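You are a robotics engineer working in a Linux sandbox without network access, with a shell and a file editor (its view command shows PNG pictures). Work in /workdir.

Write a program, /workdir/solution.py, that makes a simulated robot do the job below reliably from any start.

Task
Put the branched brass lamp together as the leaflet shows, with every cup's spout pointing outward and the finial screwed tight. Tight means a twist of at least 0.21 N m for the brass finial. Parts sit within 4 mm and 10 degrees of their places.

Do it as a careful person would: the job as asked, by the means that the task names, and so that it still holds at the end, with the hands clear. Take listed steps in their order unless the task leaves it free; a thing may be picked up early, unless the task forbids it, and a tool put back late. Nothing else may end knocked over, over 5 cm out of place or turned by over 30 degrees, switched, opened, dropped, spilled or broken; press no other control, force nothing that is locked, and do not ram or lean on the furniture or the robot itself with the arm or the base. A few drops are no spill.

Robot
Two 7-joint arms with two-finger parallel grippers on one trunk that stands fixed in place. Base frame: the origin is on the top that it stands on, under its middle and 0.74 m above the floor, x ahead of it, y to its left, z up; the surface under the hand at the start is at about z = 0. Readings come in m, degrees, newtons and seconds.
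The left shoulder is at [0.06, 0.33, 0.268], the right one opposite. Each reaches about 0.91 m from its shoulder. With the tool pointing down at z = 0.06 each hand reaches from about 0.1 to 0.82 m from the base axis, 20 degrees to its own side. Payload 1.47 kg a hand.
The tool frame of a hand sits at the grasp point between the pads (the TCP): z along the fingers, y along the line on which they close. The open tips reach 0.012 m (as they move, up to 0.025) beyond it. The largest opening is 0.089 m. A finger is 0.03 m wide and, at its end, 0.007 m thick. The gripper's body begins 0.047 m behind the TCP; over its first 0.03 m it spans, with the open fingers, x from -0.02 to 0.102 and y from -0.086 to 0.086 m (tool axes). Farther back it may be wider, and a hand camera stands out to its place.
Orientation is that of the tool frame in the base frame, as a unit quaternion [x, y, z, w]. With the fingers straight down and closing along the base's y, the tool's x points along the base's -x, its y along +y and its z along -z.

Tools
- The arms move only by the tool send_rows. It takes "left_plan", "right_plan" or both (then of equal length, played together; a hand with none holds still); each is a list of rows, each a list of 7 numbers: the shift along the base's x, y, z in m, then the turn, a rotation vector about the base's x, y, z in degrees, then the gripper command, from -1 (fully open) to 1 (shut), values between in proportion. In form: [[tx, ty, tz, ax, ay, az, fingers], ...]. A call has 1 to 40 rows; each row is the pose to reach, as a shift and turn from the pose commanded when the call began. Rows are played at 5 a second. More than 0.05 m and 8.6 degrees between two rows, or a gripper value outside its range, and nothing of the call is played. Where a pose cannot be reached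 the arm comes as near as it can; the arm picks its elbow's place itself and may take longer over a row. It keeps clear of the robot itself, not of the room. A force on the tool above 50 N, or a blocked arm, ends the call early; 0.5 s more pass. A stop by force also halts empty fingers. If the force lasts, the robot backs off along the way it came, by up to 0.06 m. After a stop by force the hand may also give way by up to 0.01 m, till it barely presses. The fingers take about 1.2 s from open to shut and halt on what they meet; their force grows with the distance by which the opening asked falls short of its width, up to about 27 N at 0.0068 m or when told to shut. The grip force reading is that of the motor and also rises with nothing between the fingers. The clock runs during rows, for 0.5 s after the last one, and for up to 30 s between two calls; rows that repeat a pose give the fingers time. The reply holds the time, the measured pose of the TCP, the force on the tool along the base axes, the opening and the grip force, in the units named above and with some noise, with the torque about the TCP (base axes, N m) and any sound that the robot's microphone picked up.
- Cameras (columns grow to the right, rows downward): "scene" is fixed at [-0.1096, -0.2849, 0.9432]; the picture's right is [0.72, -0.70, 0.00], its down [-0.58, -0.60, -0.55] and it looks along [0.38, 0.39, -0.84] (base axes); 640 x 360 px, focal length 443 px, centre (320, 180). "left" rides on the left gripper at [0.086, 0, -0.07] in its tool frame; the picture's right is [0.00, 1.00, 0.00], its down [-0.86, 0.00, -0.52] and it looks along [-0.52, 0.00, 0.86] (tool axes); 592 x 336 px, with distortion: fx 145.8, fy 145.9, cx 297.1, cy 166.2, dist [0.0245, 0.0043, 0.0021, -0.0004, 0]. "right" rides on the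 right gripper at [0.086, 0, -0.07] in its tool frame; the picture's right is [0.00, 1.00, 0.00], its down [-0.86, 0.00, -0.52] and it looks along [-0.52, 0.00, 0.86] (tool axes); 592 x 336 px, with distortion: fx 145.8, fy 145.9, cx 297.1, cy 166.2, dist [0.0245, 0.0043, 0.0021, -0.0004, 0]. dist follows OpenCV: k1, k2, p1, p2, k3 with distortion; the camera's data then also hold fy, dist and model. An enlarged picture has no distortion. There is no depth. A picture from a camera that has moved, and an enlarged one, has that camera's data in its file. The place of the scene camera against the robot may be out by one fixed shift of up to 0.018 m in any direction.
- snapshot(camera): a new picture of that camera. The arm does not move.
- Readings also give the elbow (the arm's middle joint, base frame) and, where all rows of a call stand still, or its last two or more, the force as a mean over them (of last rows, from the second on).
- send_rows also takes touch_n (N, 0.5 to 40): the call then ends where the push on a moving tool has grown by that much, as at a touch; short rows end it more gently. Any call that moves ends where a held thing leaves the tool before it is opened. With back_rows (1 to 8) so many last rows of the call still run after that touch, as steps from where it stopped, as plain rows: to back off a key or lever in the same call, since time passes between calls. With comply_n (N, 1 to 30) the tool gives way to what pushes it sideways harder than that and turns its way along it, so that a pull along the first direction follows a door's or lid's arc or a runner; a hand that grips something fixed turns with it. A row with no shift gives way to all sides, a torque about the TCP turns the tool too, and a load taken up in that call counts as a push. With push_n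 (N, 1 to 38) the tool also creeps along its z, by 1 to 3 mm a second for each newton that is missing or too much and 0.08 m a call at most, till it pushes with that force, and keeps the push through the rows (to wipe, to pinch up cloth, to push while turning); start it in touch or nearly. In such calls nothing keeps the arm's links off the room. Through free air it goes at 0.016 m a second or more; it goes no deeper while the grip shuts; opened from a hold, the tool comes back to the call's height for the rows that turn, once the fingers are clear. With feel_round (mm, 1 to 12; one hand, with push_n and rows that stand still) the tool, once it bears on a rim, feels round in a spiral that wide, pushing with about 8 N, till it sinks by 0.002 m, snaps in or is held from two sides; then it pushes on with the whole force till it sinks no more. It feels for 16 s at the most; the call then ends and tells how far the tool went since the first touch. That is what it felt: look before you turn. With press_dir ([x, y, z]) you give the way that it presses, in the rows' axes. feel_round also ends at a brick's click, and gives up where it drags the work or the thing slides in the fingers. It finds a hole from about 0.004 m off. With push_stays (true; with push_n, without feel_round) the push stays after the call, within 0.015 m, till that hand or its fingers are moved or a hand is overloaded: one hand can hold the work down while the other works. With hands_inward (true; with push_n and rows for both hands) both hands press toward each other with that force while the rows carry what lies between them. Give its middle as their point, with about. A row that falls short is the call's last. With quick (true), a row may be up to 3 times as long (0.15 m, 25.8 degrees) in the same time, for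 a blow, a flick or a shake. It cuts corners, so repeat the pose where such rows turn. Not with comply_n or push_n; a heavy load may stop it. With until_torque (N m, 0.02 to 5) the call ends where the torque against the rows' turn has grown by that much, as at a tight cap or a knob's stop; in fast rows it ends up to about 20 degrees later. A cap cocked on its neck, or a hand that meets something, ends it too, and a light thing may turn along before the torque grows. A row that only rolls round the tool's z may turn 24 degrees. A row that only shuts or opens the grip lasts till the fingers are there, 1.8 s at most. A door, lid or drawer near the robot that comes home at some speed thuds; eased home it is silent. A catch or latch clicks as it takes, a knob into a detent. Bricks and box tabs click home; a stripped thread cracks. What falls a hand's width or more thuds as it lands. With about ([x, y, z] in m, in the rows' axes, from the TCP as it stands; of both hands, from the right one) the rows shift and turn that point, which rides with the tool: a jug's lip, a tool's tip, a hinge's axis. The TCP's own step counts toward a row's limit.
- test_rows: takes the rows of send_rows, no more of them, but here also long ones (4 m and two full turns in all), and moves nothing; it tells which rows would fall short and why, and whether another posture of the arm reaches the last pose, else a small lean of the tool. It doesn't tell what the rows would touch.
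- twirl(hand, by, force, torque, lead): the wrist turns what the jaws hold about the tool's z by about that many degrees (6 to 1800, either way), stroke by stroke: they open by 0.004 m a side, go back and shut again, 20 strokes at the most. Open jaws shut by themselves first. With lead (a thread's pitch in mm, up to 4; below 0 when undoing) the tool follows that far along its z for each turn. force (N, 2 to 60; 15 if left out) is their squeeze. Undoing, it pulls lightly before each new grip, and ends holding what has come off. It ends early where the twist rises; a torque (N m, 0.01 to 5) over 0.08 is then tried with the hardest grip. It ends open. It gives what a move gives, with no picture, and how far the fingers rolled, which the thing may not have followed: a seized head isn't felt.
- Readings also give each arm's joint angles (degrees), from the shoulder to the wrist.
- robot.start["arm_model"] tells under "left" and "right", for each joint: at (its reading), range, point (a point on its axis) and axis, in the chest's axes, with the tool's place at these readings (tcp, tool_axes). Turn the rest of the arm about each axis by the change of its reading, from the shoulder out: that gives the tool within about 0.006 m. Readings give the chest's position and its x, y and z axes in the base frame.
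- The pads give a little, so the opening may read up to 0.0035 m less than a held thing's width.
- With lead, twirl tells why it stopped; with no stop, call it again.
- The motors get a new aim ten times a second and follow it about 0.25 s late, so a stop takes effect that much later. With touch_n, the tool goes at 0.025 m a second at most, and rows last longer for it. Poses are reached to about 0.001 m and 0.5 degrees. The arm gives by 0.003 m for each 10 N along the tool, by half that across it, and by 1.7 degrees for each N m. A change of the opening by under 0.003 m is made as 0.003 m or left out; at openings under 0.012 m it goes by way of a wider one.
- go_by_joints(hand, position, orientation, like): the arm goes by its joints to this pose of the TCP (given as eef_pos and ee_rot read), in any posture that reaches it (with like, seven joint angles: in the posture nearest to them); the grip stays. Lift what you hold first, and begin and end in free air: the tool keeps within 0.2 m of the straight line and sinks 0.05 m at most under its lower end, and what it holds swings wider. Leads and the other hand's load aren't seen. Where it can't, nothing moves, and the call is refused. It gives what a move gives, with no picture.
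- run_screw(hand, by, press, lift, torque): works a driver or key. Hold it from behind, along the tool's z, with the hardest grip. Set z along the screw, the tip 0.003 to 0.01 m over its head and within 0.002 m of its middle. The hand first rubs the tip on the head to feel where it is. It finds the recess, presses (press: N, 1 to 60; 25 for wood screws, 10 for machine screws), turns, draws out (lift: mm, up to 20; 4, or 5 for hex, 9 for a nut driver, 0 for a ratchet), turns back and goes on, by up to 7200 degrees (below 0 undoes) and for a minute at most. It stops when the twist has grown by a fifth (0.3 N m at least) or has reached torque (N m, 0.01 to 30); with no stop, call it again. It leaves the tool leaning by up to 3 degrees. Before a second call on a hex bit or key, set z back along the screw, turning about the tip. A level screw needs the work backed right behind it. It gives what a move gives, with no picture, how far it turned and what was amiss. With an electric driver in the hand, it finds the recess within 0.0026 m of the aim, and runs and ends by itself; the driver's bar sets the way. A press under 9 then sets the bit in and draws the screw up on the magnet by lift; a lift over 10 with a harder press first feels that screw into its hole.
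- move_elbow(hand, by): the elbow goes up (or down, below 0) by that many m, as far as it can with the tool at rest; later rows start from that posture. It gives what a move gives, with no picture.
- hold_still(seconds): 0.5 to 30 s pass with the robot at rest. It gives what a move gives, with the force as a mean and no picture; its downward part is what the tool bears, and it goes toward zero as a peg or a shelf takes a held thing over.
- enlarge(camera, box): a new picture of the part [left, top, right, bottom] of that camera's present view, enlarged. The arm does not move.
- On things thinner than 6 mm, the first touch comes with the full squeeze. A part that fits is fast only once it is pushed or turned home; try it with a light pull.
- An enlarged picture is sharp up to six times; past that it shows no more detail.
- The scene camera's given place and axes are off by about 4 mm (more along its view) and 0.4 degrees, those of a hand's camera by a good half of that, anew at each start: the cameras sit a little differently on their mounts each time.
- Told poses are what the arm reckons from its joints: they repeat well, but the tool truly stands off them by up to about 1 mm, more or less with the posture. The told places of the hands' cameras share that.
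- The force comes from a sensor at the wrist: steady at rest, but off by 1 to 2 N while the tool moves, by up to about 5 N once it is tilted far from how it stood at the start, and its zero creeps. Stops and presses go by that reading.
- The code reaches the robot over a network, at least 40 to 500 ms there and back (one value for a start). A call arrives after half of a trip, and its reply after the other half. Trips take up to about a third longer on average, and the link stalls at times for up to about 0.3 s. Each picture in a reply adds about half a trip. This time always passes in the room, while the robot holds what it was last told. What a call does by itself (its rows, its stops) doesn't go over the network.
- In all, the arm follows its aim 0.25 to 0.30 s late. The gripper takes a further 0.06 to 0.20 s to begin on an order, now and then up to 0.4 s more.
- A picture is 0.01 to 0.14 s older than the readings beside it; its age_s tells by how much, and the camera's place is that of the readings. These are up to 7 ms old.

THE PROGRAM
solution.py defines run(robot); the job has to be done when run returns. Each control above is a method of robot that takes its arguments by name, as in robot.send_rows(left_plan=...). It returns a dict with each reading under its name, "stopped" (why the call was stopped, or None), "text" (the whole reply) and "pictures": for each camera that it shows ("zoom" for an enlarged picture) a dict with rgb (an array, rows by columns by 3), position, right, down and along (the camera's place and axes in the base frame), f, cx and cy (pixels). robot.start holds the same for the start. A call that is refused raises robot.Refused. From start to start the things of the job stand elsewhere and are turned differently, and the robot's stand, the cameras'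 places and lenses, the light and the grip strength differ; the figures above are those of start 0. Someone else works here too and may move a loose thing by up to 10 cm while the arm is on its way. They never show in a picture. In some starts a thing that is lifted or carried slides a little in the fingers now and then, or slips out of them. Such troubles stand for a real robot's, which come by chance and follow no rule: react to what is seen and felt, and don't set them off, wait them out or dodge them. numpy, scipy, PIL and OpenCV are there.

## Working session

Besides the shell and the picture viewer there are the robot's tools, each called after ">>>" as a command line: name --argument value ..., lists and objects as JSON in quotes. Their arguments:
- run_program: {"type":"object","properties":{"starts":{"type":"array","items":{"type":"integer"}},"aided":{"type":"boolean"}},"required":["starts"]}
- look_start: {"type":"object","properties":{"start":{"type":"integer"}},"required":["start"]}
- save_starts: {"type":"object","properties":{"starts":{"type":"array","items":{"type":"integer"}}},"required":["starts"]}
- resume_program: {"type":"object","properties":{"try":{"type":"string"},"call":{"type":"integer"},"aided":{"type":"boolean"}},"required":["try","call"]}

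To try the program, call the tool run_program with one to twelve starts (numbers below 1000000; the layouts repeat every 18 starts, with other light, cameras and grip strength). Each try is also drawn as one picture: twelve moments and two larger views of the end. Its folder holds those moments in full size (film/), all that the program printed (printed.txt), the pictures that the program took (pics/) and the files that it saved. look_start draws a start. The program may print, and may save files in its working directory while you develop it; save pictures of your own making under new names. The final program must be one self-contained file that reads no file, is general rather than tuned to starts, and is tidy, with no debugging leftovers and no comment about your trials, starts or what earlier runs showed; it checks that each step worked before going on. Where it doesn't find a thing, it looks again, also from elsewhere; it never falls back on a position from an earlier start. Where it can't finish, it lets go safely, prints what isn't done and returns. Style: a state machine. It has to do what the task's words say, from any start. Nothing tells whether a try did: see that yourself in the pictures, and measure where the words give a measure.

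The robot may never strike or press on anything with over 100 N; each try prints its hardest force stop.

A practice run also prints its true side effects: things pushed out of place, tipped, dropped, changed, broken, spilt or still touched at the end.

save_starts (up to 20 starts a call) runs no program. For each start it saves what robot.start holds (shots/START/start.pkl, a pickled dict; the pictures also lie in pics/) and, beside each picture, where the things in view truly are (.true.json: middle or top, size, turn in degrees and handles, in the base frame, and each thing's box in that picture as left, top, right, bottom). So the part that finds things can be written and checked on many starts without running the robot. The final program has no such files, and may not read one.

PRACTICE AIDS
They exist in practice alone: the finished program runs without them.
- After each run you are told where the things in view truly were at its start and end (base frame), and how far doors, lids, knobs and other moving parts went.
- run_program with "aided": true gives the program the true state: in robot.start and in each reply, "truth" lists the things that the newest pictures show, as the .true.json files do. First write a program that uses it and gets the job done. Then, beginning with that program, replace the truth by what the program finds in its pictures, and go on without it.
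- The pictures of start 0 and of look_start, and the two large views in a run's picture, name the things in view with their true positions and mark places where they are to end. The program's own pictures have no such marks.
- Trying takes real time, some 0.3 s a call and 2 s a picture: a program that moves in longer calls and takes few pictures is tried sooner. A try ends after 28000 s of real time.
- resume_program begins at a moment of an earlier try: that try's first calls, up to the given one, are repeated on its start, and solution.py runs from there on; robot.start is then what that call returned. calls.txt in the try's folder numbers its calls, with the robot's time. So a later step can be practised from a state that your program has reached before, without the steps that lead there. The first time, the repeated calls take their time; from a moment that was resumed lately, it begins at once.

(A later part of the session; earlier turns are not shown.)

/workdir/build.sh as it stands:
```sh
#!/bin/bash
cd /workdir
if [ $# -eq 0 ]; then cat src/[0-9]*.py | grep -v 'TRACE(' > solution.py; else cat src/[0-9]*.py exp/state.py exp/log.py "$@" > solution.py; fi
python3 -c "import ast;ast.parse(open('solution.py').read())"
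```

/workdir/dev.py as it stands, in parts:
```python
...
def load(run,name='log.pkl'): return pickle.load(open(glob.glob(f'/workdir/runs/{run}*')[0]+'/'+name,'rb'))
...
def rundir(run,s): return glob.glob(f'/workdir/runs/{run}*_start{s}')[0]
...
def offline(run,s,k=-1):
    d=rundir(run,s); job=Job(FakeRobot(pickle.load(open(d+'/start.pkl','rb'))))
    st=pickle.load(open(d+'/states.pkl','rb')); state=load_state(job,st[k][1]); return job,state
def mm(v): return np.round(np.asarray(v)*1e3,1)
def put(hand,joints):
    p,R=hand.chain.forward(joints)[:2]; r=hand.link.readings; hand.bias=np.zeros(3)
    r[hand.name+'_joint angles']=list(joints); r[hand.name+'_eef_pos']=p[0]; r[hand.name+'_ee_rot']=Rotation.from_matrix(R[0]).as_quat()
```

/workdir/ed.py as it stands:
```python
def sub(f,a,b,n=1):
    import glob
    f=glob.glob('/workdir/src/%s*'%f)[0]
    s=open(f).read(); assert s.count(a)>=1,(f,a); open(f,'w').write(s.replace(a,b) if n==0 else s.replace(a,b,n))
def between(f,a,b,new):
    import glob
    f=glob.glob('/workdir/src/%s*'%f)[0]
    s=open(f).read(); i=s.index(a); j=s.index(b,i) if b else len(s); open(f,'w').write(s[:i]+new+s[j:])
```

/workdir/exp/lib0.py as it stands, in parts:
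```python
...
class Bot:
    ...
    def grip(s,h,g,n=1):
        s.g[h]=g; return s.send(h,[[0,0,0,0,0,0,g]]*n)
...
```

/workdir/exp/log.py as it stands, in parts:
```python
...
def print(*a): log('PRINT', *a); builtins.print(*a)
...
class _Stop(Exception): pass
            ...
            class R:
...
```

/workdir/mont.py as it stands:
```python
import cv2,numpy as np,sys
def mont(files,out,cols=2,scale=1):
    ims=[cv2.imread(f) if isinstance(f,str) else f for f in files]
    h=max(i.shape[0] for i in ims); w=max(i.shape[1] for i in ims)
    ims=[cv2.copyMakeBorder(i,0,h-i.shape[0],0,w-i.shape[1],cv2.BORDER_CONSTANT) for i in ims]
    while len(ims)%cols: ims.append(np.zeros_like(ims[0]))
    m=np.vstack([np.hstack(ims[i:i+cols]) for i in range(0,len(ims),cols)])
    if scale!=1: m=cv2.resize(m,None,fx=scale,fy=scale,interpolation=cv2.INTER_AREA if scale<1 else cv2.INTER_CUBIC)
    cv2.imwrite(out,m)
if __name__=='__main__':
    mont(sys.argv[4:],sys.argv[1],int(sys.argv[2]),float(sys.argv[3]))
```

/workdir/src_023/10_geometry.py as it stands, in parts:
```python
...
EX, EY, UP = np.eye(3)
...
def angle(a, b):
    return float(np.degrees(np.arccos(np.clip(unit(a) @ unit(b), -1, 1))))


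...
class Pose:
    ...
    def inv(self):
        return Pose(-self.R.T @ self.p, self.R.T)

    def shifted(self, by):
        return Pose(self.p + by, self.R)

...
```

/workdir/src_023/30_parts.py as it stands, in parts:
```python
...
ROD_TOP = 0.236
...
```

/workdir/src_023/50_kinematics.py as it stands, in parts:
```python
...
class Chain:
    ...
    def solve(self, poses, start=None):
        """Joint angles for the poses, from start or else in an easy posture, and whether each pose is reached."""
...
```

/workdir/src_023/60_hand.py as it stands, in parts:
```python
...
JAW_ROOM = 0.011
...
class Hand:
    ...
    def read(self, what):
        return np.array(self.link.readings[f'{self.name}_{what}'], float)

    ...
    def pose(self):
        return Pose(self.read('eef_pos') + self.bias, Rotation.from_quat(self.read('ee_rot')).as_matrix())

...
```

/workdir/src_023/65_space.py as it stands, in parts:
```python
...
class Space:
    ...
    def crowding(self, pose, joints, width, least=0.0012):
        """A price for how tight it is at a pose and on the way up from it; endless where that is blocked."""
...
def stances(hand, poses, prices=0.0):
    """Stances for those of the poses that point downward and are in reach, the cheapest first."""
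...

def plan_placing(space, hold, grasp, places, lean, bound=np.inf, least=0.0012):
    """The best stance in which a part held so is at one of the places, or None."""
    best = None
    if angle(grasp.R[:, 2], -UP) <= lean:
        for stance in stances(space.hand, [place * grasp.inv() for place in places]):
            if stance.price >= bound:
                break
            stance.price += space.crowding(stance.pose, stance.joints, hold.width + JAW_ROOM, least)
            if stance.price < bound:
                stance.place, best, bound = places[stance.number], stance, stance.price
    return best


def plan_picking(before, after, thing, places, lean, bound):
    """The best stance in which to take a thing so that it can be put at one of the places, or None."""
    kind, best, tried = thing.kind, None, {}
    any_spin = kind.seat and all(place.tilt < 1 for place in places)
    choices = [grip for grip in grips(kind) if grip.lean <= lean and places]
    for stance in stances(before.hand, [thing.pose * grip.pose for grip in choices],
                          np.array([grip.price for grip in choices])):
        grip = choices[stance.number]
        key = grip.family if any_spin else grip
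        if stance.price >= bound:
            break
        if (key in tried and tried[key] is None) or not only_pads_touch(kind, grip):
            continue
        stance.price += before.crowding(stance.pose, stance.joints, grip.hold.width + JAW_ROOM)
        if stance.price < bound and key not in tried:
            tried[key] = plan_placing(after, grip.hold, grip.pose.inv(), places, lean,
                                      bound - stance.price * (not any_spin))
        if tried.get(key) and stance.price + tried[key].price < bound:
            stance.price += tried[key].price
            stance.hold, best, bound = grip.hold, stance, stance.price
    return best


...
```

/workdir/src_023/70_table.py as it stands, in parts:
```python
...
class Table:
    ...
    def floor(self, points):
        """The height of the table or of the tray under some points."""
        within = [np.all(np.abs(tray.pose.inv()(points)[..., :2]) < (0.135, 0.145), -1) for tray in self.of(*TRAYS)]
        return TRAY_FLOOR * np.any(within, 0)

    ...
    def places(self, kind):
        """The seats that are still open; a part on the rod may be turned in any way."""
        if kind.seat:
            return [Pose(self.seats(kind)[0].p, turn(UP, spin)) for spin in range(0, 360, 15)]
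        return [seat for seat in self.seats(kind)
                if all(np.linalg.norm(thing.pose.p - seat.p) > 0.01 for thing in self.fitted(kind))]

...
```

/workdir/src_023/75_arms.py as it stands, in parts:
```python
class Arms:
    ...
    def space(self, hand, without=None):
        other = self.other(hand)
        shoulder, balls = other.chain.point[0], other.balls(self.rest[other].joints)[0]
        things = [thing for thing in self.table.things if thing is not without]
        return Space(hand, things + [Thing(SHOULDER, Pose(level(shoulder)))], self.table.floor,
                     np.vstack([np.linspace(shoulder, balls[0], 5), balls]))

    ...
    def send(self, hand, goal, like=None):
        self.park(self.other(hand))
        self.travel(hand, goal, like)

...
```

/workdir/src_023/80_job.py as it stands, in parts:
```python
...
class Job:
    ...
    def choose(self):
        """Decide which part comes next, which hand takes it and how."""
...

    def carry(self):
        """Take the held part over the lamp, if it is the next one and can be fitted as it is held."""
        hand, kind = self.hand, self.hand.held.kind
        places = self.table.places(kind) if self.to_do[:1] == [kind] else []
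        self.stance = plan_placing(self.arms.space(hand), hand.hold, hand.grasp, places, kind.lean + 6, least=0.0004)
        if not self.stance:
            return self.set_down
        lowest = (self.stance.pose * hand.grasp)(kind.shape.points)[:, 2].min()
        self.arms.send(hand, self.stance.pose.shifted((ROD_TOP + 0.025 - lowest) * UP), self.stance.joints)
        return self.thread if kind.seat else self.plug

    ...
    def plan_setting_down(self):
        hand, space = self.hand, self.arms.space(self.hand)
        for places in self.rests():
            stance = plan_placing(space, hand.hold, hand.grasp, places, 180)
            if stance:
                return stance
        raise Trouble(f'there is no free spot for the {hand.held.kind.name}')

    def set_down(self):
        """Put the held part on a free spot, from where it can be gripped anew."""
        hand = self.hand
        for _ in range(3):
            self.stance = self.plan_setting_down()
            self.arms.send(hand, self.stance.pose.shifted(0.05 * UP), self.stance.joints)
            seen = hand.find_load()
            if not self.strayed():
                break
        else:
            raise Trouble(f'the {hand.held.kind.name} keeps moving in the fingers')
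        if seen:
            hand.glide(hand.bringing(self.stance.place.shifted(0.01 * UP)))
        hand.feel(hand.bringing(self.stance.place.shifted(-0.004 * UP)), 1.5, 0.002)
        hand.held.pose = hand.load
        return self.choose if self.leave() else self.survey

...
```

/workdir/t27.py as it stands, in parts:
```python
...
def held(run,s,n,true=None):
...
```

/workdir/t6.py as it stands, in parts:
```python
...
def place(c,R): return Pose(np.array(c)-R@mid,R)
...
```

```bash
cd /workdir && for s in 40 52 47; do echo == $s; grep -E '^ *[0-9]+\.[0-9] #' runs/023_start$s/log.txt | grep -v ' find ' | grep -B6 -A4 'PRINT' | cut -c1-190 | head -52; done
```

```text
== 40
 798.9 #623    fit cup [104] found 0.81 n 170 [ 187.6 -213.2   19.2] moved [-6.6 -5.2 -0.2] [  -0.3    0.1 -119.2]
 798.9 #623    fit cup [104] found 0.71 n 187 [ 191.6 -213.5   19.2] moved [-2.6 -5.5 -0.2] [ -0.2   0.  -67. ]
 798.9 #623    fit cup [104] found 0.93 n 176 [ 194.5 -209.4   19.2] moved [ 0.3 -1.4 -0.2] [-0.1 -0.1 -0. ]
 798.9 #623    fit tray [104] found 0.83 n 203 [ 283.  -248.8   13. ] moved [-1.  -0.7 -0. ] [-0.2 -0.1  0.4]
 807.2 #628    regard cup 105 found 0.94 n 208 grip [-0.4  0.1 16. ] moved [-0.4  0.1  0.9] [ 0.2 -0.3  0.3] w 41.3
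 807.2 #628 STATE carry left cup 13 cpu 1.9 
 812.1 #630 PRINT carry: go_by_joints was refused: it found no way there; nothing moved
 812.1 #630 STATE recover left cup 13 cpu 1.1 
 813.9 #631    call hold_still {'seconds': 1} [ 195.8 -207.1  484.8] F [0.4, -0.1, -1.2] M [0.0, 0.07, -0.04] w 0.0413 |  
 813.9 #637    regard cup 106 found 0.96 n 213 grip [-0.7  0.1 16. ] moved [-0.2 -0.   0.1] [ 0.3 -0.3  0.4] w 41.3
 813.9 #637 STATE carry left cup 13 cpu 0.2 
 813.9 #638 PRINT carry: go_by_joints was refused: it found no way there; nothing moved
 813.9 #638 STATE recover left cup 13 cpu 0.2 
 817.5 #639    call hold_still {'seconds': 1} [ 195.9 -207.   484.8] F [0.4, -0.4, -1.3] M [0.03, 0.07, -0.05] w 0.0413 |  
 817.5 #645    regard cup 107 found 0.96 n 210 grip [-0.8  0.1 16.1] moved [-0.1 -0.   0.1] [ 0.1 -0.   0.1] w 41.3
 817.5 #645 STATE survey left cup 13 cpu 0.3 
--
1391.0 #1024    fit cup [161, 157, 162] found 0.89 n 470 [216.6  69.6 136.9] moved [ 0.9  0.7 -2.8] [-0.8 -0.7 -3.6]
1391.0 #1024    fit ring [161, 157, 162] found 0.00 n 0 [306.8  17.9 176. ] moved [0. 0. 0.] [0. 0. 0.]
1391.0 #1024    fit dish [161, 157, 162] found 0.95 n 319 [307.9  21.8 194.4] moved [ 0.1  0.7 -1. ] [-0.1  0.  -0.2]
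1391.0 #1024    fit bead [161, 157, 162] found 0.88 n 129 [308.1  18.1 215.8] moved [-0.   0.2 -0.4] [-0.  -0.1  0.5]
1391.0 #1024    fit finial [161, 157, 162] found 0.86 n 358 [308.   17.8 253. ] moved [ 1.5  0.6 -1. ] [0.3 0.6 0. ]
1391.0 #1024 STATE choose right finial 20 cpu 6.4 
1402.8 #1027 PRINT The lamp is put together and its finial is tight.
== 52
 544.5 #386    seated off [-0.5  0.6  0.7] [-0.3 -0.3  0. ] short 0.0 F [0.1 0.7 0.3] M [-0.06  0.02  0.02]
 544.5 #387    regard arm 64 found 0.89 n 184 grip [-0.3  0.  16.1] moved [ 0.2 -0.  -0.2] [-0.2  0.   0.1] w 22.6
 544.5 #387 STATE let_go right arm 8 cpu 0.5 
 548.4 #390    fit arm [65] found 0.96 n 176 [335.9 151.6 116.8] moved [-0.4  1.  -0.5] [-2.8 -0.6  0.2]
 548.4 #390 STATE choose right arm 9 cpu 0.1 
 548.4 #390 STATE pick right arm 9 cpu 3.5 price 6.1 lean 44 az 71 q [ 63. -10.   1. 169. -17.  65.   3.] at [ 186.5 -268.8   20.5] tilt 10 hold 0
 562.2 #395 PRINT pick: the right hand fell short of its goal
 562.2 #395 STATE recover right arm 9 cpu 0.7 
 564.0 #396    call hold_still {'seconds': 1} [ 142.1 -273.7  281.3] F [0.2, 0.3, -0.1] M [-0.04, 0.02, 0.0] w 0.0339 |  
 568.8 #398 STATE survey right arm 9 cpu 0.0 
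 628.1 #481    fit cup [72, 71, 73] found 0.90 n 442 [341.4 309.   20.6] moved [0.2 0.1 0. ] [ 0.   0.  -0.2]
--
1062.2 #747    fit ring [125] found 0.97 n 177 [351.2  91.2 175.7] moved [-1.6  0.3 -1.3] [-0.2 -0.5 -0.3]
1062.2 #747 STATE choose left ring 17 cpu 0.1 
1062.2 #747 STATE pick right dish 17 cpu 2.3 price 1.0 lean -0 az 51 q [ 26.   9.   0. 143.   0.  28. -25.] at [ 424.8 -146.4   16.6] tilt 0 hold 0
1085.6 #758    fit dish [126] found 0.97 n 142 [ 425.5 -147.1   16.2] moved [ 0.6 -0.7 -0.4] [-0.  -0.1  0. ]
1085.6 #758    fit tray [126] found 0.85 n 204 [ 350.1 -230.    13.4] moved [-0.3 -1.2 -0.3] [ 0.1 -0.1 -0.1]
1094.1 #762    call send_rows {} [ 422.  -149.8   97.4] F [0.0, -0.4, -0.2] M [0.05, 0.0, 0.02] w 0.0 | row 7: the held thing left the tool 
1094.1 #762 PRINT pick: the dish slipped
1094.1 #762 STATE recover right dish 17 cpu 0.4 
1095.9 #763    call hold_still {'seconds': 1} [ 421.9 -149.8   97.3] F [-0.1, -0.3, -0.2] M [0.04, -0.02, 0.01] w 0.0 |  
1101.1 #765 STATE survey right dish 17 cpu 0.0 
1160.2 #848    fit bead [130, 127, 134] found 0.92 n 163 [ 437.2 -254.1   11.7] moved [ 0.2 -0.1 -0.3] [-0.   0.  -0.2]
--
1557.2 #1032    fit cup [159, 160, 155] found 0.93 n 476 [250.7 117.8 136.7] moved [ 0.2  0.5 -3.4] [-0.4 -1.3  0.4]
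1557.2 #1032    fit ring [159, 160, 155] found 0.00 n 0 [350.4  91.6 175.7] moved [0. 0. 0.] [0. 0. 0.]
1557.2 #1032    fit dish [159, 160, 155] found 0.95 n 262 [355.7  94.1 194. ] moved [-0.1  1.  -1.2] [-0.1 -0.1 -0.2]
1557.2 #1032    fit bead [159, 160, 155] found 0.88 n 130 [353.1  91.1 216.1] moved [ 0.8 -0.6  0.3] [ 0.1 -0.2 -0.2]
1557.2 #1032    fit finial [160, 155, 156] found 0.93 n 313 [351.3  91.9 253.4] moved [ 0.1  1.3 -0.5] [ 0.8  0.  -1.2]
1557.2 #1032 STATE choose right finial 20 cpu 6.2 
1571.1 #1035 PRINT The lamp is put together and its finial is tight.
== 47
 454.8 #349 STATE set_down right arm 8 cpu 0.0 
 459.4 #358    regard arm 55 found 0.88 n 156 grip [11.1 -0.2 23.5] moved [-0.2  0.1  0.3] [-0.1  0.  -0.1] w 8.1
 464.7 #360    call send_rows {'touch_n': 1.5} [ 477.  -426.2   35.2] F [0.9, -0.5, 0.1] M [0.05, 0.02, -0.05] w 0.0081 | row 8: TOUCH 
 465.8 #361    call send_rows {'touch_n': 1.5} [ 477.2 -426.5   35.2] F [1.0, -0.8, 0.2] M [0.04, 0.03, -0.07] w 0.0081 | row 2: TOUCH 
 468.9 #364    fit arm [56] found 0.13 n 153 [ 465.2 -450.1   17.7] moved [ 3.3 -3.6 -0.8] [ 0.1  1.1 -1.1]
 468.9 #364    fit arm [56] found 0.14 n 154 [ 466.2 -449.3   17.9] moved [ 4.3 -2.7 -0.6] [-1.1  1.3 -1.5]
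 468.9 #364 PRINT the arm is not where it was put
 468.9 #364 STATE survey right arm 8 cpu 0.7 
 515.3 #447    fit cup [63, 62, 64] found 0.89 n 415 [315.5 309.1  20. ] moved [ 0.   0.  -0.2] [0. 0. 0.]
 515.3 #447    fit cup [63, 62, 64] found 0.89 n 413 [315.5 309.1  19.9] moved [ 0.   0.  -0.3] [ 0.1  0.1 -0.2]
 515.3 #447    fit cup [63, 62, 64] found 0.90 n 414 [315.5 309.2  19.9] moved [ 0.   0.1 -0.3] [0.1 0.  0.2]
--
 964.0 #785    fit cup [129] found 0.57 n 214 [259.9  53.7 139. ] moved [-0.1  3.2 -0.7] [  0.4  -0.5 -49.6]
 964.0 #785    fit cup [129] found 0.78 n 209 [258.8  50.6 138.5] moved [-1.1 -0.  -1.2] [ 0.3 -0.5 -5.6]
 964.0 #785 STATE choose left cup 16 cpu 0.4 
 964.0 #785 STATE pick left ring 16 cpu 4.0 price 2.7 lean 30 az 46 q [  3.   2.   1. 153.  30.  50.  25.] at [316.1 240.9  10.7] tilt 0 hold 0
 977.4 #792    fit ring [130] found 0.94 n 196 [315.4 239.7  10. ] moved [-0.7 -1.3 -0.7] [ 0.1 -0.3 -0.1]
 977.4 #792    fit tray [130] found 0.68 n 81 [341.3 347.5  12.4] moved [ 0.5 -0.2  0.3] [-0.2  0.1  0.1]
 983.4 #795 PRINT pick: the fingers missed the ring
 983.4 #795 STATE recover left ring 16 cpu 0.5 
 985.0 #796    call hold_still {'seconds': 1} [316.6 241.8  35.6] F [0.5, 0.2, 0.1] M [0.01, 0.09, 0.01] w 0.0 |  
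 990.2 #798 STATE survey left ring 16 cpu 0.0 
1038.2 #882    fit ring [133, 134, 132] found 0.22 n 268 [313.2 228.6  11.1] moved [ -2.2 -11.    0. ] [0.  0.  0.1]
--
1473.2 #1095    fit cup [169, 165, 170] found 0.88 n 430 [256.   50.7 136.9] moved [ 0.8  0.7 -2.3] [-0.4 -1.3 -3.2]
1473.2 #1095    fit ring [169, 170, 165] found 0.00 n 0 [361.7  54.1 176. ] moved [0. 0. 0.] [0. 0. 0.]
1473.2 #1095    fit dish [169, 170, 165] found 0.97 n 260 [361.   58.5 194.5] moved [ 0.2  0.  -1.4] [-0.1 -0.6  0.2]
1473.2 #1095    fit bead [169, 170, 165] found 0.90 n 115 [361.2  54.5 215.7] moved [ 0.2  0.3 -0.1] [-0.1 -0.3 -0.7]
1473.2 #1095    fit finial [170, 166] found 0.94 n 231 [360.2  54.6 252.9] moved [ 0.7 -0.  -1.3] [ 0.   0.1 -1.8]
1473.2 #1095 STATE choose right finial 20 cpu 6.4 
1485.0 #1098 PRINT The lamp is put together and its finial is tight.
```

```bash
cd /workdir && python3 - <<'E'
exec(open('ed.py').read())
between('65', 'def plan_placing(', 'def plan_picking(', '''def headroom(kind, place):
    """The shift that takes a part from its place to clear over the rod, or well off the floor."""
    lowest = place(kind.shape.points)[:, 2].min()
    return (ROD_TOP + 0.025 - lowest if lowest > 0.02 else 0.05) * UP


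def plan_placing(space, kind, hold, grasp, places, lean, bound=np.inf, least=0.0012):
    """The best stance in which a part held so is at one of the places, or None."""
    best = None
    if angle(grasp.R[:, 2], -UP) <= lean:
        for stance in stances(space.hand, [place * grasp.inv() for place in places]):
            if stance.price >= bound:
                break
            stance.place = places[stance.number]
            stance.price += space.crowding(stance.pose, stance.joints, hold.width + JAW_ROOM, least)
            over = stance.pose.shifted(headroom(kind, stance.place) + 10 * least * UP)
            if stance.price < bound and space.hand.chain.solve([over], [stance.joints])[1][0]:
                best, bound = stance, stance.price
    return best


''')
sub('65', '''            tried[key] = plan_placing(after, grip.hold, grip.pose.inv(), places, lean,''', '''            tried[key] = plan_placing(after, kind, grip.hold, grip.pose.inv(), places, lean,''')
sub('80', '''        self.stance = plan_placing(self.arms.space(hand), hand.hold, hand.grasp, places, kind.lean + 6, least=0.0004)
        if not self.stance:
            return self.set_down
        lowest = (self.stance.pose * hand.grasp)(kind.shape.points)[:, 2].min()
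        self.arms.send(hand, self.stance.pose.shifted((ROD_TOP + 0.025 - lowest) * UP), self.stance.joints)
''', '''        space = self.arms.space(hand)
        self.stance = plan_placing(space, kind, hand.hold, hand.grasp, places, kind.lean + 6, least=0.0004)
        if not self.stance:
            return self.set_down
        self.bring_over()
''')
sub('80', '''    def carry(self):
''', '''    def bring_over(self):
        stance = self.stance
        self.arms.send(self.hand, stance.pose.shifted(headroom(self.hand.held.kind, stance.place)), stance.joints)

    def carry(self):
''')
sub('80', '''plan_placing(space, hand.hold, hand.grasp, places, 180)''', '''plan_placing(space, hand.held.kind, hand.hold, hand.grasp, places, 180)''')
sub('80', '''            self.arms.send(hand, self.stance.pose.shifted(0.05 * UP), self.stance.joints)
''', '''            self.bring_over()
''')
E
grep -n plan_placing src/*.py t25.py; awk 'length>120' src/*.py
cat > t20.py <<'E'
exec(open('dev.py').read())
import time
d=rundir('023',38); st=pickle.load(open(d+'/states.pkl','rb'))
for k,(c,s) in enumerate(st):
    if s['state']=='choose' and s['lamp'] and len(s['lamp'])<20:
        job,state=offline('023',38,k)
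        for h,e in zip(job.arms.hands,s['hands']): put(h,np.array(e['joints']))
        t=time.time(); r=job.choose(); S=job.stance
        was=st[k+1][1]['stance']
        print(c,r.__name__,job.hand.name,job.thing.kind.name,round(S.price,1),was and round(was[2],1),round(time.time()-t,1))
E
OMP_NUM_THREADS=1 python3 t20.py
```

```text
src/65_space.py:137:def plan_placing(space, kind, hold, grasp, places, lean, bound=np.inf, least=0.0012):
src/65_space.py:167:            tried[key] = plan_placing(after, kind, grip.hold, grip.pose.inv(), places, lean,
src/80_job.py:200:        self.stance = plan_placing(space, kind, hand.hold, hand.grasp, places, kind.lean + 6, least=0.0004)
src/80_job.py:408:            stance = plan_placing(space, hand.held.kind, hand.hold, hand.grasp, places, 180)
t25.py:46:        pl=k is job.to_do[0] and plan_placing(job.arms.space(h),hold,g,T.places(k),k.lean+6,least=.0004); where='lamp'; was=(mm(t.middle).astype(int),round(t.pose.tilt),round(t.pose.yaw))
97 pick left thick stem 2.2 2.2 3.9
131 pick left hub 4.2 4.2 4.3
160 pick left slim stem 1.5 1.5 3.0
186 pick left arm 0.3 0.3 0.6
217 pick left arm 0.6 0.6 0.2
252 pick left arm 3.5 3.5 0.4
287 pick left arm 2.9 2.9 0.2
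320 pick right arm 1.3 1.3 0.3
363 pick right arm 5.6 5.6 0.5
411 pick left cup 1.9 1.9 1.4
443 pick left cup 0.8 0.8 0.3
469 pick left cup 1.5 1.5 0.3
496 pick left cup 0.4 0.4 1.0
522 pick right cup 0.9 0.9 0.9
555 pick right cup 2.8 2.8 5.5
689 pick right cup 0.7 0.7 0.6
717 pick left ring 3.5 3.5 6.5
749 pick right dish 1.1 1.1 2.6
787 pick right bead 1.1 1.1 1.1
815 pick right finial 0.9 0.9 0.4
849 pick right finial 0.4 0.4 0.1
938 pick right finial 0.5 0.5 0.1
```

```bash
cd /workdir && sed -i 's/plan_placing(job.arms.space(h),hold/plan_placing(job.arms.space(h),k,hold/' t25.py && ./build.sh exp/e0.py
```

```text
(no output)
```

>>> run_program --starts '[36,39,41,43,44,45,49,50,51,53,56]'

```text
start 36: the program ran to its end; ended at 1302 s after 914 calls; force stops 0; side effects: none; picture: runs/024_start36/film.png
truly, at the start (base frame, m): brass lamp foot middle [0.304, 0.118, 0.118], turned -111.0 degrees; thick brass stem middle [0.435, 0.32, 0.029], turned -90.0 degrees; brass hub middle [0.438, 0.415, 0.014], turned -90.0 degrees; slim brass stem middle [0.438, 0.505, 0.034], turned -90.0 degrees; wide brass ring middle [0.33, 0.312, 0.011], turned -90.0 degrees; brass oil dish middle [0.422, -0.1, 0.016], turned -90.0 degrees; small brass bead middle [0.438, -0.205, 0.012], turned -90.0 degrees; lamp arm middle [0.239, -0.29, 0.014], turned 158.0 degrees; oil cup middle [0.26, -0.145, 0.02], turned 0.0 degrees; lamp arm middle [0.44, -0.018, 0.018], turned 178.0 degrees; oil cup middle [0.26, -0.072, 0.02], turned 0.0 degrees; lamp arm middle [0.337, -0.279, 0.035], turned 84.0 degrees; oil cup middle [0.327, -0.11, 0.02], turned 0.0 degrees; lamp arm middle [0.458, 0.228, 0.018], turned -109.0 degrees; oil cup middle [0.26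, 0.385, 0.02], turned 0.0 degrees; lamp arm middle [0.348, 0.614, 0.009], turned -39.0 degrees
truly, at the end (base frame, m): brass lamp foot middle [0.304, 0.118, 0.118], turned -111.0 degrees; thick brass stem middle [0.304, 0.118, 0.065], turned 166.0 degrees; brass hub middle [0.304, 0.119, 0.1], turned 179.0 degrees; slim brass stem middle [0.304, 0.118, 0.14], turned -104.0 degrees; wide brass ring middle [0.304, 0.118, 0.177], turned -166.0 degrees; brass oil dish middle [0.304, 0.119, 0.196], turned -100.0 degrees; small brass bead middle [0.304, 0.119, 0.216], turned -90.0 degrees; lamp arm middle [0.241, 0.12, 0.116], turned 179.0 degrees; oil cup middle [0.2, 0.121, 0.139], turned 180.0 degrees; lamp arm middle [0.272, 0.065, 0.116], turned -121.0 degrees; oil cup middle [0.407, 0.117, 0.139], turned -1.0 degrees; lamp arm middle [0.336, 0.172, 0.116], turned 59.0 degrees; oil cup middle [0.357, 0.207, 0.139], turned 59.0 degrees; lamp arm middle [0.334, 0.064, 0.116], turned -61.0 degrees; oil cup middle [0.253, 0.209, 0.139], turned 119.0 degrees; lamp arm middle [0.273, 0.173, 0.116], turned 119.0 degrees
The lamp is put together and its finial is tight.

start 39: the program ran to its end; ended at 1201 s after 888 calls; force stops 0; side effects: none; picture: runs/024_start39/film.png
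truly, at the start (base frame, m): brass lamp foot middle [0.328, -0.012, 0.118], turned -83.0 degrees; thick brass stem middle [0.442, 0.158, 0.029], turned -88.0 degrees; brass hub middle [0.442, 0.253, 0.014], turned -88.0 degrees; slim brass stem middle [0.439, 0.343, 0.034], turned -88.0 degrees; wide brass ring middle [0.338, 0.147, 0.011], turned -88.0 degrees; brass oil dish middle [0.381, -0.231, 0.016], turned -83.0 degrees; small brass bead middle [0.409, -0.333, 0.012], turned -83.0 degrees; lamp arm middle [0.366, -0.506, 0.009], turned -19.0 degrees; oil cup middle [0.226, -0.295, 0.02], turned 7.0 degrees; lamp arm middle [0.292, -0.39, 0.034], turned -83.0 degrees; oil cup middle [0.217, -0.223, 0.02], turned 7.0 degrees; lamp arm middle [0.51, -0.408, 0.018], turned -141.0 degrees; oil cup middle [0.288, -0.252, 0.02], turned 7.0 degrees; lamp arm middle [0.506, 0.426, 0.018], turned -165.0 degrees; oil cup middle [0.266, 0.217, 0.02], turned 2.0 degrees; lamp arm middle [0.189, 0.356, 0.019], turned -166.0 degrees
truly, at the end (base frame, m): brass lamp foot middle [0.328, -0.012, 0.118], turned -83.0 degrees; thick brass stem middle [0.328, -0.012, 0.065], turned 3.0 degrees; brass hub middle [0.327, -0.012, 0.1], turned 32.0 degrees; slim brass stem middle [0.327, -0.012, 0.14], turned -81.0 degrees; wide brass ring middle [0.328, -0.013, 0.177], turned -138.0 degrees; brass oil dish middle [0.328, -0.012, 0.196], turned -95.0 degrees; small brass bead middle [0.328, -0.012, 0.216], turned -7.0 degrees; lamp arm middle [0.272, 0.017, 0.116], turned 152.0 degrees; oil cup middle [0.235, 0.036, 0.139], turned 153.0 degrees; oil cup middle [0.239, -0.067, 0.139], turned -148.0 degrees; lamp arm middle [0.38, 0.021, 0.116], turned 32.0 degrees; oil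 cup middle [0.323, 0.092, 0.139], turned 92.0 degrees; lamp arm middle [0.325, 0.05, 0.116], turned 92.0 degrees; oil cup middle [0.33, -0.116, 0.139], turned -88.0 degrees; lamp arm middle [0.274, -0.046, 0.116], turned -148.0 degrees; oil cup middle [0.419, -0.06, 0.139], turned -24.0 degrees
carry: go_by_joints was refused: it found no way there; nothing moved
The lamp is put together and its finial is tight.

start 41: the program ran to its end; ended at 1208 s after 873 calls; force stops 0; side effects: none; picture: runs/024_start41/film.png
truly, at the start (base frame, m): brass lamp foot middle [0.308, 0.039, 0.118], turned -70.0 degrees; thick brass stem middle [0.434, 0.265, 0.029], turned -88.0 degrees; brass hub middle [0.434, 0.36, 0.014], turned -88.0 degrees; slim brass stem middle [0.431, 0.45, 0.034], turned -88.0 degrees; wide brass ring middle [0.33, 0.253, 0.011], turned -88.0 degrees; brass oil dish middle [0.422, -0.15, 0.016], turned -90.0 degrees; small brass bead middle [0.438, -0.255, 0.012], turned -90.0 degrees; lamp arm middle [0.536, -0.283, 0.018], turned 128.0 degrees; oil cup middle [0.26, -0.195, 0.02], turned 0.0 degrees; lamp arm middle [0.247, -0.304, 0.025], turned 58.0 degrees; oil cup middle [0.26, -0.122, 0.02], turned 0.0 degrees; lamp arm middle [0.438, -0.008, 0.018], turned -93.0 degrees; oil cup middle [0.327, -0.16, 0.02], turned 0.0 degrees; lamp arm middle [0.284, 0.51, 0.018], turned 2.0 degrees; oil cup middle [0.257, 0.324, 0.02], turned 2.0 degrees; lamp arm middle [0.419, 0.548, 0.018], turned -53.0 degrees
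truly, at the end (base frame, m): brass lamp foot middle [0.308, 0.039, 0.118], turned -71.0 degrees; thick brass stem middle [0.308, 0.039, 0.065], turned 2.0 degrees; brass hub middle [0.308, 0.039, 0.1], turned -91.0 degrees; slim brass stem middle [0.308, 0.039, 0.14], turned -89.0 degrees; wide brass ring middle [0.309, 0.04, 0.177], turned -159.0 degrees; brass oil dish middle [0.308, 0.04, 0.196], turned -51.0 degrees; small brass bead middle [0.308, 0.04, 0.216], turned -91.0 degrees; lamp arm middle [0.308, 0.102, 0.116], turned 89.0 degrees; oil cup middle [0.309, 0.143, 0.139], turned 89.0 degrees; lamp arm middle [0.362, 0.07, 0.116], turned 29.0 degrees; oil cup middle [0.398, 0.09, 0.139], turned 29.0 degrees; lamp arm middle [0.307, -0.023, 0.116], turned -91.0 degrees; oil cup middle [0.397, -0.013, 0.139], turned -32.0 degrees; lamp arm middle [0.362, 0.008, 0.116], turned -31.0 degrees; oil cup middle [0.219, 0.092, 0.139], turned 150.0 degrees; lamp arm middle [0.254, 0.071, 0.116], turned 149.0 degrees
The lamp is put together and its finial is tight.

start 43: the program ran to its end; ended at 1350 s after 869 calls; force stops 0; side effects: none; picture: runs/024_start43/film.png
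truly, at the start (base frame, m): brass lamp foot middle [0.357, 0.094, 0.118], turned -85.0 degrees; thick brass stem middle [0.435, 0.27, 0.029], turned -90.0 degrees; brass hub middle [0.438, 0.365, 0.014], turned -90.0 degrees; slim brass stem middle [0.438, 0.455, 0.034], turned -90.0 degrees; wide brass ring middle [0.33, 0.262, 0.011], turned -90.0 degrees; brass oil dish middle [0.398, -0.115, 0.016], turned -81.0 degrees; small brass bead middle [0.431, -0.216, 0.012], turned -81.0 degrees; lamp arm middle [0.267, -0.284, 0.034], turned -81.0 degrees; oil cup middle [0.246, -0.185, 0.02], turned 9.0 degrees; lamp arm middle [0.316, -0.276, 0.034], turned -81.0 degrees; oil cup middle [0.234, -0.113, 0.02], turned 9.0 degrees; lamp arm middle [0.52, -0.221, 0.009], turned -100.0 degrees; oil cup middle [0.306, -0.14, 0.02], turned 9.0 degrees; lamp arm middle [0.267, 0.471, 0.035], turned -93.0 degrees; oil cup middle [0.26, 0.335, 0.02], turned 0.0 degrees; lamp arm middle [0.176, 0.451, 0.018], turned -131.0 degrees
truly, at the end (base frame, m): brass lamp foot middle [0.357, 0.094, 0.118], turned -85.0 degrees; thick brass stem middle [0.357, 0.094, 0.065], turned 165.0 degrees; brass hub middle [0.357, 0.094, 0.1], turned -106.0 degrees; slim brass stem middle [0.357, 0.094, 0.14], turned -92.0 degrees; wide brass ring middle [0.357, 0.094, 0.177], turned 150.0 degrees; brass oil dish middle [0.357, 0.095, 0.196], turned -81.0 degrees; small brass bead middle [0.357, 0.095, 0.216], turned -96.0 degrees; lamp arm middle [0.417, 0.109, 0.116], turned 14.0 degrees; oil cup middle [0.257, 0.068, 0.139], turned -163.0 degrees; lamp arm middle [0.401, 0.049, 0.116], turned -46.0 degrees; oil cup middle [0.285, 0.168, 0.139], turned 133.0 degrees; lamp arm middle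 [0.313, 0.138, 0.116], turned 134.0 degrees; oil cup middle [0.384, 0.194, 0.139], turned 74.0 degrees; lamp arm middle [0.34, 0.034, 0.116], turned -106.0 degrees; oil cup middle [0.328, -0.006, 0.139], turned -108.0 degrees; lamp arm middle [0.297, 0.078, 0.116], turned -166.0 degrees
The lamp is put together and its finial is tight.

start 44: the program ran to its end; ended at 1194 s after 843 calls; force stops 0; side effects: none; picture: runs/024_start44/film.png
truly, at the start (base frame, m): brass lamp foot middle [0.362, 0.072, 0.118], turned -85.0 degrees; thick brass stem middle [0.435, 0.27, 0.029], turned -90.0 degrees; brass hub middle [0.438, 0.365, 0.014], turned -90.0 degrees; slim brass stem middle [0.438, 0.455, 0.034], turned -90.0 degrees; wide brass ring middle [0.33, 0.262, 0.011], turned -90.0 degrees; brass oil dish middle [0.426, -0.144, 0.016], turned -87.0 degrees; small brass bead middle [0.447, -0.248, 0.012], turned -87.0 degrees; lamp arm middle [0.258, -0.357, 0.021], turned 117.0 degrees; oil cup middle [0.267, -0.197, 0.02], turned 3.0 degrees; lamp arm middle [0.327, -0.304, 0.025], turned 105.0 degrees; oil cup middle [0.263, -0.124, 0.02], turned 3.0 degrees; lamp arm middle [0.54, -0.334, 0.018], turned -34.0 degrees; oil cup middle [0.332, -0.159, 0.02], turned 3.0 degrees; lamp arm middle [0.28, 0.477, 0.018], turned 68.0 degrees; oil cup middle [0.26, 0.335, 0.02], turned 0.0 degrees; lamp arm middle [0.505, 0.452, 0.018], turned 107.0 degrees
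truly, at the end (base frame, m): brass lamp foot middle [0.362, 0.072, 0.118], turned -85.0 degrees; thick brass stem middle [0.363, 0.072, 0.065], turned 3.0 degrees; brass hub middle [0.362, 0.072, 0.1], turned -46.0 degrees; slim brass stem middle [0.362, 0.072, 0.14], turned -88.0 degrees; wide brass ring middle [0.363, 0.072, 0.177], turned -139.0 degrees; brass oil dish middle [0.362, 0.072, 0.196], turned -96.0 degrees; small brass bead middle [0.363, 0.072, 0.216], turned -114.0 degrees; lamp arm middle [0.319, 0.117, 0.116], turned 134.0 degrees; oil cup middle [0.261, 0.047, 0.139], turned -166.0 degrees; lamp arm middle [0.379, 0.132, 0.116], turned 74.0 degrees; oil cup middle [0.434, -0.003, 0.139], turned -45.0 degrees; lamp arm middle [0.344, 0.012, 0.116], turned -106.0 degrees; oil cup middle [0.29, 0.147, 0.139], turned 133.0 degrees; lamp arm middle [0.405, 0.027, 0.116], turned -46.0 degrees; oil cup middle [0.391, 0.172, 0.139], turned 75.0 degrees; lamp arm middle [0.423, 0.087, 0.116], turned 14.0 degrees
The lamp is put together and its finial is tight.

start 45: the program ran to its end; ended at 1294 s after 862 calls; force stops 0; side effects: none; picture: runs/024_start45/film.png
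truly, at the start (base frame, m): brass lamp foot middle [0.327, 0.071, 0.118], turned -74.0 degrees; thick brass stem middle [0.435, 0.241, 0.029], turned -93.0 degrees; brass hub middle [0.443, 0.336, 0.014], turned -93.0 degrees; slim brass stem middle [0.448, 0.426, 0.034], turned -93.0 degrees; wide brass ring middle [0.329, 0.239, 0.011], turned -93.0 degrees; brass oil dish middle [0.426, -0.142, 0.016], turned -90.0 degrees; small brass bead middle [0.442, -0.247, 0.012], turned -90.0 degrees; lamp arm middle [0.205, -0.246, 0.018], turned -95.0 degrees; oil cup middle [0.265, -0.188, 0.02], turned 0.0 degrees; lamp arm middle [0.291, -0.361, 0.028], turned -167.0 degrees; oil cup middle [0.265, -0.115, 0.02], turned 0.0 degrees; lamp arm middle [0.4, -0.415, 0.018], turned 13.0 degrees; oil cup middle [0.332, -0.153, 0.02], turned 0.0 degrees; lamp arm middle [0.274, 0.417, 0.034], turned 87.0 degrees; oil cup middle [0.264, 0.316, 0.02], turned -3.0 degrees; lamp arm middle [0.2, 0.475, 0.019], turned 161.0 degrees
truly, at the end (base frame, m): brass lamp foot middle [0.327, 0.071, 0.118], turned -74.0 degrees; thick brass stem middle [0.328, 0.071, 0.065], turned -2.0 degrees; brass hub middle [0.327, 0.071, 0.1], turned -29.0 degrees; slim brass stem middle [0.328, 0.071, 0.14], turned -91.0 degrees; wide brass ring middle [0.327, 0.071, 0.177], turned -179.0 degrees; brass oil dish middle [0.328, 0.072, 0.196], turned -126.0 degrees; small brass bead middle [0.328, 0.072, 0.216], turned -60.0 degrees; oil cup middle [0.236, 0.122, 0.139], turned 150.0 degrees; lamp arm middle [0.273, 0.039, 0.116], turned -149.0 degrees; oil cup middle [0.416, 0.125, 0.139], turned 33.0 degrees; lamp arm middle [0.272, 0.102, 0.116], turned 151.0 degrees; oil cup middle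 [0.325, 0.175, 0.139], turned 89.0 degrees; lamp arm middle [0.38, 0.103, 0.116], turned 31.0 degrees; oil cup middle [0.237, 0.018, 0.139], turned -150.0 degrees; lamp arm middle [0.325, 0.134, 0.116], turned 91.0 degrees; oil cup middle [0.417, 0.02, 0.139], turned -32.0 degrees
thread: the ring does not come to rest at its place
The lamp is put together and its finial is tight.

start 49: the program ran to its end; ended at 1170 s after 850 calls; force stops 0; side effects: none; picture: runs/024_start49/film.png
truly, at the start (base frame, m): brass lamp foot middle [0.257, 0.038, 0.118], turned -88.0 degrees; thick brass stem middle [0.385, 0.22, 0.029], turned -90.0 degrees; brass hub middle [0.388, 0.315, 0.014], turned -90.0 degrees; slim brass stem middle [0.388, 0.405, 0.034], turned -90.0 degrees; wide brass ring middle [0.28, 0.212, 0.011], turned -90.0 degrees; brass oil dish middle [0.372, -0.2, 0.016], turned -90.0 degrees; small brass bead middle [0.388, -0.305, 0.012], turned -90.0 degrees; lamp arm middle [0.208, -0.442, 0.019], turned -41.0 degrees; oil cup middle [0.21, -0.245, 0.02], turned 0.0 degrees; lamp arm middle [0.304, -0.102, 0.018], turned -165.0 degrees; oil cup middle [0.21, -0.172, 0.02], turned 0.0 degrees; lamp arm middle [0.282, -0.394, 0.027], turned -90.0 degrees; oil cup middle [0.277, -0.21, 0.02], turned 0.0 degrees; lamp arm middle [0.34, 0.156, 0.018], turned -165.0 degrees; oil cup middle [0.21, 0.285, 0.02], turned 0.0 degrees; lamp arm middle [0.253, 0.394, 0.025], turned -107.0 degrees
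truly, at the end (base frame, m): brass lamp foot middle [0.257, 0.038, 0.118], turned -88.0 degrees; thick brass stem middle [0.258, 0.038, 0.065], turned 176.0 degrees; brass hub middle [0.257, 0.037, 0.1], turned -105.0 degrees; slim brass stem middle [0.258, 0.038, 0.14], turned -108.0 degrees; wide brass ring middle [0.257, 0.038, 0.177], turned -173.0 degrees; brass oil dish middle [0.257, 0.038, 0.196], turned -52.0 degrees; small brass bead middle [0.257, 0.038, 0.216], turned -47.0 degrees; lamp arm middle [0.213, 0.081, 0.116], turned 135.0 degrees; oil cup middle [0.157, 0.01, 0.139], turned -164.0 degrees; lamp arm middle [0.241, -0.023, 0.116], turned -105.0 degrees; oil cup middle [0.284, 0.137, 0.139], turned 73.0 degrees; lamp arm middle [0.317, 0.053, 0.116], turned 15.0 degrees; oil cup middle [0.184, 0.111, 0.139], turned 134.0 degrees; lamp arm middle [0.274, 0.097, 0.116], turned 75.0 degrees; oil cup middle [0.23, -0.063, 0.139], turned -104.0 degrees; lamp arm middle [0.301, -0.007, 0.116], turned -45.0 degrees
The lamp is put together and its finial is tight.

start 50: the program ran to its end; ended at 1360 s after 1025 calls; force stops 0; side effects: none; picture: runs/024_start50/film.png
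truly, at the start (base frame, m): brass lamp foot middle [0.269, -0.004, 0.118], turned -92.0 degrees; thick brass stem middle [0.385, 0.22, 0.029], turned -90.0 degrees; brass hub middle [0.388, 0.315, 0.014], turned -90.0 degrees; slim brass stem middle [0.388, 0.405, 0.034], turned -90.0 degrees; wide brass ring middle [0.28, 0.212, 0.011], turned -90.0 degrees; brass oil dish middle [0.366, -0.185, 0.016], turned -91.0 degrees; small brass bead middle [0.38, -0.29, 0.012], turned -91.0 degrees; lamp arm middle [0.14, -0.429, 0.009], turned -4.0 degrees; oil cup middle [0.204, -0.227, 0.02], turned -1.0 degrees; lamp arm middle [0.337, -0.439, 0.019], turned -104.0 degrees; oil cup middle [0.205, -0.154, 0.02], turned -1.0 degrees; lamp arm middle [0.457, -0.375, 0.018], turned -65.0 degrees; oil cup middle [0.271, -0.193, 0.02], turned -1.0 degrees; lamp arm middle [0.372, 0.137, 0.018], turned -7.0 degrees; oil cup middle [0.21, 0.285, 0.02], turned 0.0 degrees; lamp arm middle [0.265, 0.387, 0.034], turned 90.0 degrees
truly, at the end (base frame, m): brass lamp foot middle [0.269, -0.004, 0.118], turned -92.0 degrees; thick brass stem middle [0.269, -0.003, 0.065], turned -143.0 degrees; brass hub middle [0.268, -0.004, 0.1], turned -90.0 degrees; slim brass stem middle [0.269, -0.004, 0.14], turned -94.0 degrees; wide brass ring middle [0.269, -0.004, 0.177], turned -128.0 degrees; brass oil dish middle [0.269, -0.004, 0.196], turned -82.0 degrees; small brass bead middle [0.269, -0.004, 0.216], turned -91.0 degrees; lamp arm middle [0.215, 0.028, 0.116], turned 150.0 degrees; oil cup middle [0.269, 0.1, 0.139], turned 90.0 degrees; lamp arm middle [0.268, -0.066, 0.116], turned -90.0 degrees; oil cup middle [0.358, -0.056, 0.139], turned -30.0 degrees; lamp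 arm middle [0.323, 0.027, 0.116], turned 30.0 degrees; oil cup middle [0.359, 0.047, 0.139], turned 31.0 degrees; lamp arm middle [0.214, -0.035, 0.116], turned -150.0 degrees; oil cup middle [0.179, 0.049, 0.139], turned 149.0 degrees; lamp arm middle [0.322, -0.035, 0.116], turned -30.0 degrees
plug: the arm slipped
The lamp is put together and its finial is tight.

start 51: the program ran to its end; ended at 1444 s after 1039 calls; force stops 0; side effects: none; picture: runs/024_start51/film.png
truly, at the start (base frame, m): brass lamp foot middle [0.324, 0.037, 0.118], turned -85.0 degrees; thick brass stem middle [0.435, 0.22, 0.029], turned -90.0 degrees; brass hub middle [0.438, 0.315, 0.014], turned -90.0 degrees; slim brass stem middle [0.438, 0.405, 0.034], turned -90.0 degrees; wide brass ring middle [0.33, 0.212, 0.011], turned -90.0 degrees; brass oil dish middle [0.421, -0.194, 0.016], turned -100.0 degrees; small brass bead middle [0.419, -0.3, 0.012], turned -100.0 degrees; lamp arm middle [0.244, -0.319, 0.024], turned 106.0 degrees; oil cup middle [0.254, -0.211, 0.02], turned -10.0 degrees; lamp arm middle [0.395, -0.425, 0.019], turned -165.0 degrees; oil cup middle [0.266, -0.139, 0.02], turned -10.0 degrees; lamp arm middle [0.49, -0.358, 0.018], turned 123.0 degrees; oil cup middle [0.326, -0.188, 0.02], turned -10.0 degrees; lamp arm middle [0.182, 0.221, 0.018], turned 75.0 degrees; oil cup middle [0.26, 0.285, 0.02], turned 0.0 degrees; lamp arm middle [0.228, 0.449, 0.014], turned -32.0 degrees
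truly, at the end (base frame, m): brass lamp foot middle [0.324, 0.037, 0.118], turned -85.0 degrees; thick brass stem middle [0.324, 0.037, 0.065], turned 180.0 degrees; brass hub middle [0.324, 0.037, 0.1], turned -104.0 degrees; slim brass stem middle [0.324, 0.037, 0.14], turned -89.0 degrees; wide brass ring middle [0.325, 0.037, 0.177], turned -159.0 degrees; brass oil dish middle [0.325, 0.037, 0.196], turned -126.0 degrees; small brass bead middle [0.324, 0.037, 0.216], turned -16.0 degrees; lamp arm middle [0.339, 0.098, 0.116], turned 76.0 degrees; oil cup middle [0.349, 0.138, 0.139], turned 76.0 degrees; lamp arm middle [0.308, -0.023, 0.116], turned -104.0 degrees; oil cup middle [0.424, 0.066, 0.139], turned 16.0 degrees; lamp arm middle [0.279, 0.081, 0.116], turned 136.0 degrees; oil cup middle [0.25, 0.11, 0.139], turned 137.0 degrees; oil cup middle [0.224, 0.009, 0.139], turned -164.0 degrees; lamp arm middle [0.369, -0.006, 0.116], turned -44.0 degrees; oil cup middle [0.398, -0.035, 0.139], turned -45.0 degrees
pick: the thick stem slipped
carry: the cup slipped
The lamp is put together and its finial is tight.

start 53: the program ran to its end; ended at 1385 s after 867 calls; force stops 0; side effects: none; picture: runs/024_start53/film.png
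truly, at the start (base frame, m): brass lamp foot middle [0.288, 0.013, 0.118], turned -115.0 degrees; thick brass stem middle [0.401, 0.215, 0.029], turned -90.0 degrees; brass hub middle [0.404, 0.31, 0.014], turned -90.0 degrees; slim brass stem middle [0.404, 0.4, 0.034], turned -90.0 degrees; wide brass ring middle [0.296, 0.207, 0.011], turned -90.0 degrees; brass oil dish middle [0.38, -0.171, 0.016], turned -92.0 degrees; small brass bead middle [0.393, -0.277, 0.012], turned -92.0 degrees; lamp arm middle [0.466, -0.273, 0.019], turned -25.0 degrees; oil cup middle [0.217, -0.212, 0.02], turned -2.0 degrees; lamp arm middle [0.094, -0.208, 0.018], turned -2.0 degrees; oil cup middle [0.219, -0.139, 0.02], turned -2.0 degrees; lamp arm middle [0.394, -0.376, 0.017], turned 168.0 degrees; oil cup middle [0.285, -0.178, 0.02], turned -2.0 degrees; lamp arm middle [0.472, 0.356, 0.018], turned 75.0 degrees; oil cup middle [0.227, 0.28, 0.02], turned 0.0 degrees; lamp arm middle [0.354, 0.495, 0.018], turned -141.0 degrees
truly, at the end (base frame, m): brass lamp foot middle [0.288, 0.013, 0.118], turned -115.0 degrees; thick brass stem middle [0.288, 0.013, 0.065], turned -1.0 degrees; brass hub middle [0.287, 0.013, 0.1], turned 31.0 degrees; slim brass stem middle [0.288, 0.013, 0.14], turned -91.0 degrees; wide brass ring middle [0.288, 0.014, 0.177], turned -158.0 degrees; brass oil dish middle [0.288, 0.014, 0.196], turned -66.0 degrees; small brass bead middle [0.288, 0.014, 0.216], turned -78.0 degrees; lamp arm middle [0.286, 0.076, 0.116], turned 91.0 degrees; oil cup middle [0.196, 0.063, 0.139], turned 150.0 degrees; lamp arm middle [0.288, -0.049, 0.116], turned -89.0 degrees; oil cup middle [0.376, 0.067, 0.139], turned 30.0 degrees; lamp arm middle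 [0.232, 0.043, 0.116], turned 151.0 degrees; oil cup middle [0.377, -0.038, 0.139], turned -29.0 degrees; lamp arm middle [0.34, 0.045, 0.116], turned 31.0 degrees; oil cup middle [0.198, -0.04, 0.139], turned -149.0 degrees; lamp arm middle [0.341, -0.017, 0.116], turned -29.0 degrees
The lamp is put together and its finial is tight.

start 56: the program ran to its end; ended at 1230 s after 971 calls; force stops 0; side effects: none; picture: runs/024_start56/film.png
truly, at the start (base frame, m): brass lamp foot middle [0.31, 0.11, 0.118], turned -76.0 degrees; thick brass stem middle [0.435, 0.27, 0.029], turned -90.0 degrees; brass hub middle [0.438, 0.365, 0.014], turned -90.0 degrees; slim brass stem middle [0.438, 0.455, 0.034], turned -90.0 degrees; wide brass ring middle [0.33, 0.262, 0.011], turned -90.0 degrees; brass oil dish middle [0.422, -0.15, 0.016], turned -90.0 degrees; small brass bead middle [0.438, -0.255, 0.012], turned -90.0 degrees; lamp arm middle [0.238, -0.336, 0.014], turned -25.0 degrees; oil cup middle [0.26, -0.195, 0.02], turned 0.0 degrees; lamp arm middle [0.298, -0.042, 0.018], turned -22.0 degrees; oil cup middle [0.26, -0.122, 0.02], turned 0.0 degrees; lamp arm middle [0.369, -0.337, 0.022], turned -127.0 degrees; oil cup middle [0.327, -0.16, 0.02], turned 0.0 degrees; lamp arm middle [0.187, 0.491, 0.019], turned -174.0 degrees; oil cup middle [0.26, 0.335, 0.02], turned 0.0 degrees; lamp arm middle [0.362, 0.416, 0.026], turned 59.0 degrees
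truly, at the end (base frame, m): brass lamp foot middle [0.31, 0.11, 0.118], turned -76.0 degrees; thick brass stem middle [0.31, 0.11, 0.065], turned -15.0 degrees; brass hub middle [0.31, 0.11, 0.1], turned -135.0 degrees; slim brass stem middle [0.31, 0.11, 0.14], turned -86.0 degrees; wide brass ring middle [0.31, 0.11, 0.177], turned -169.0 degrees; brass oil dish middle [0.311, 0.11, 0.196], turned -97.0 degrees; small brass bead middle [0.31, 0.11, 0.216], turned -75.0 degrees; lamp arm middle [0.294, 0.17, 0.116], turned 105.0 degrees; oil cup middle [0.237, 0.036, 0.139], turned -135.0 degrees; lamp arm middle [0.37, 0.093, 0.116], turned -15.0 degrees; oil cup middle [0.21, 0.136, 0.139], turned 165.0 degrees; lamp arm middle [0.266, 0.066, 0.116], turned -135.0 degrees; oil cup middle [0.283, 0.21, 0.139], turned 105.0 degrees; lamp arm middle [0.25, 0.126, 0.116], turned 165.0 degrees; oil cup middle [0.383, 0.184, 0.139], turned 48.0 degrees; lamp arm middle [0.354, 0.154, 0.116], turned 45.0 degrees
choose: no arm is in sight
The lamp is put together and its finial is tight.
```

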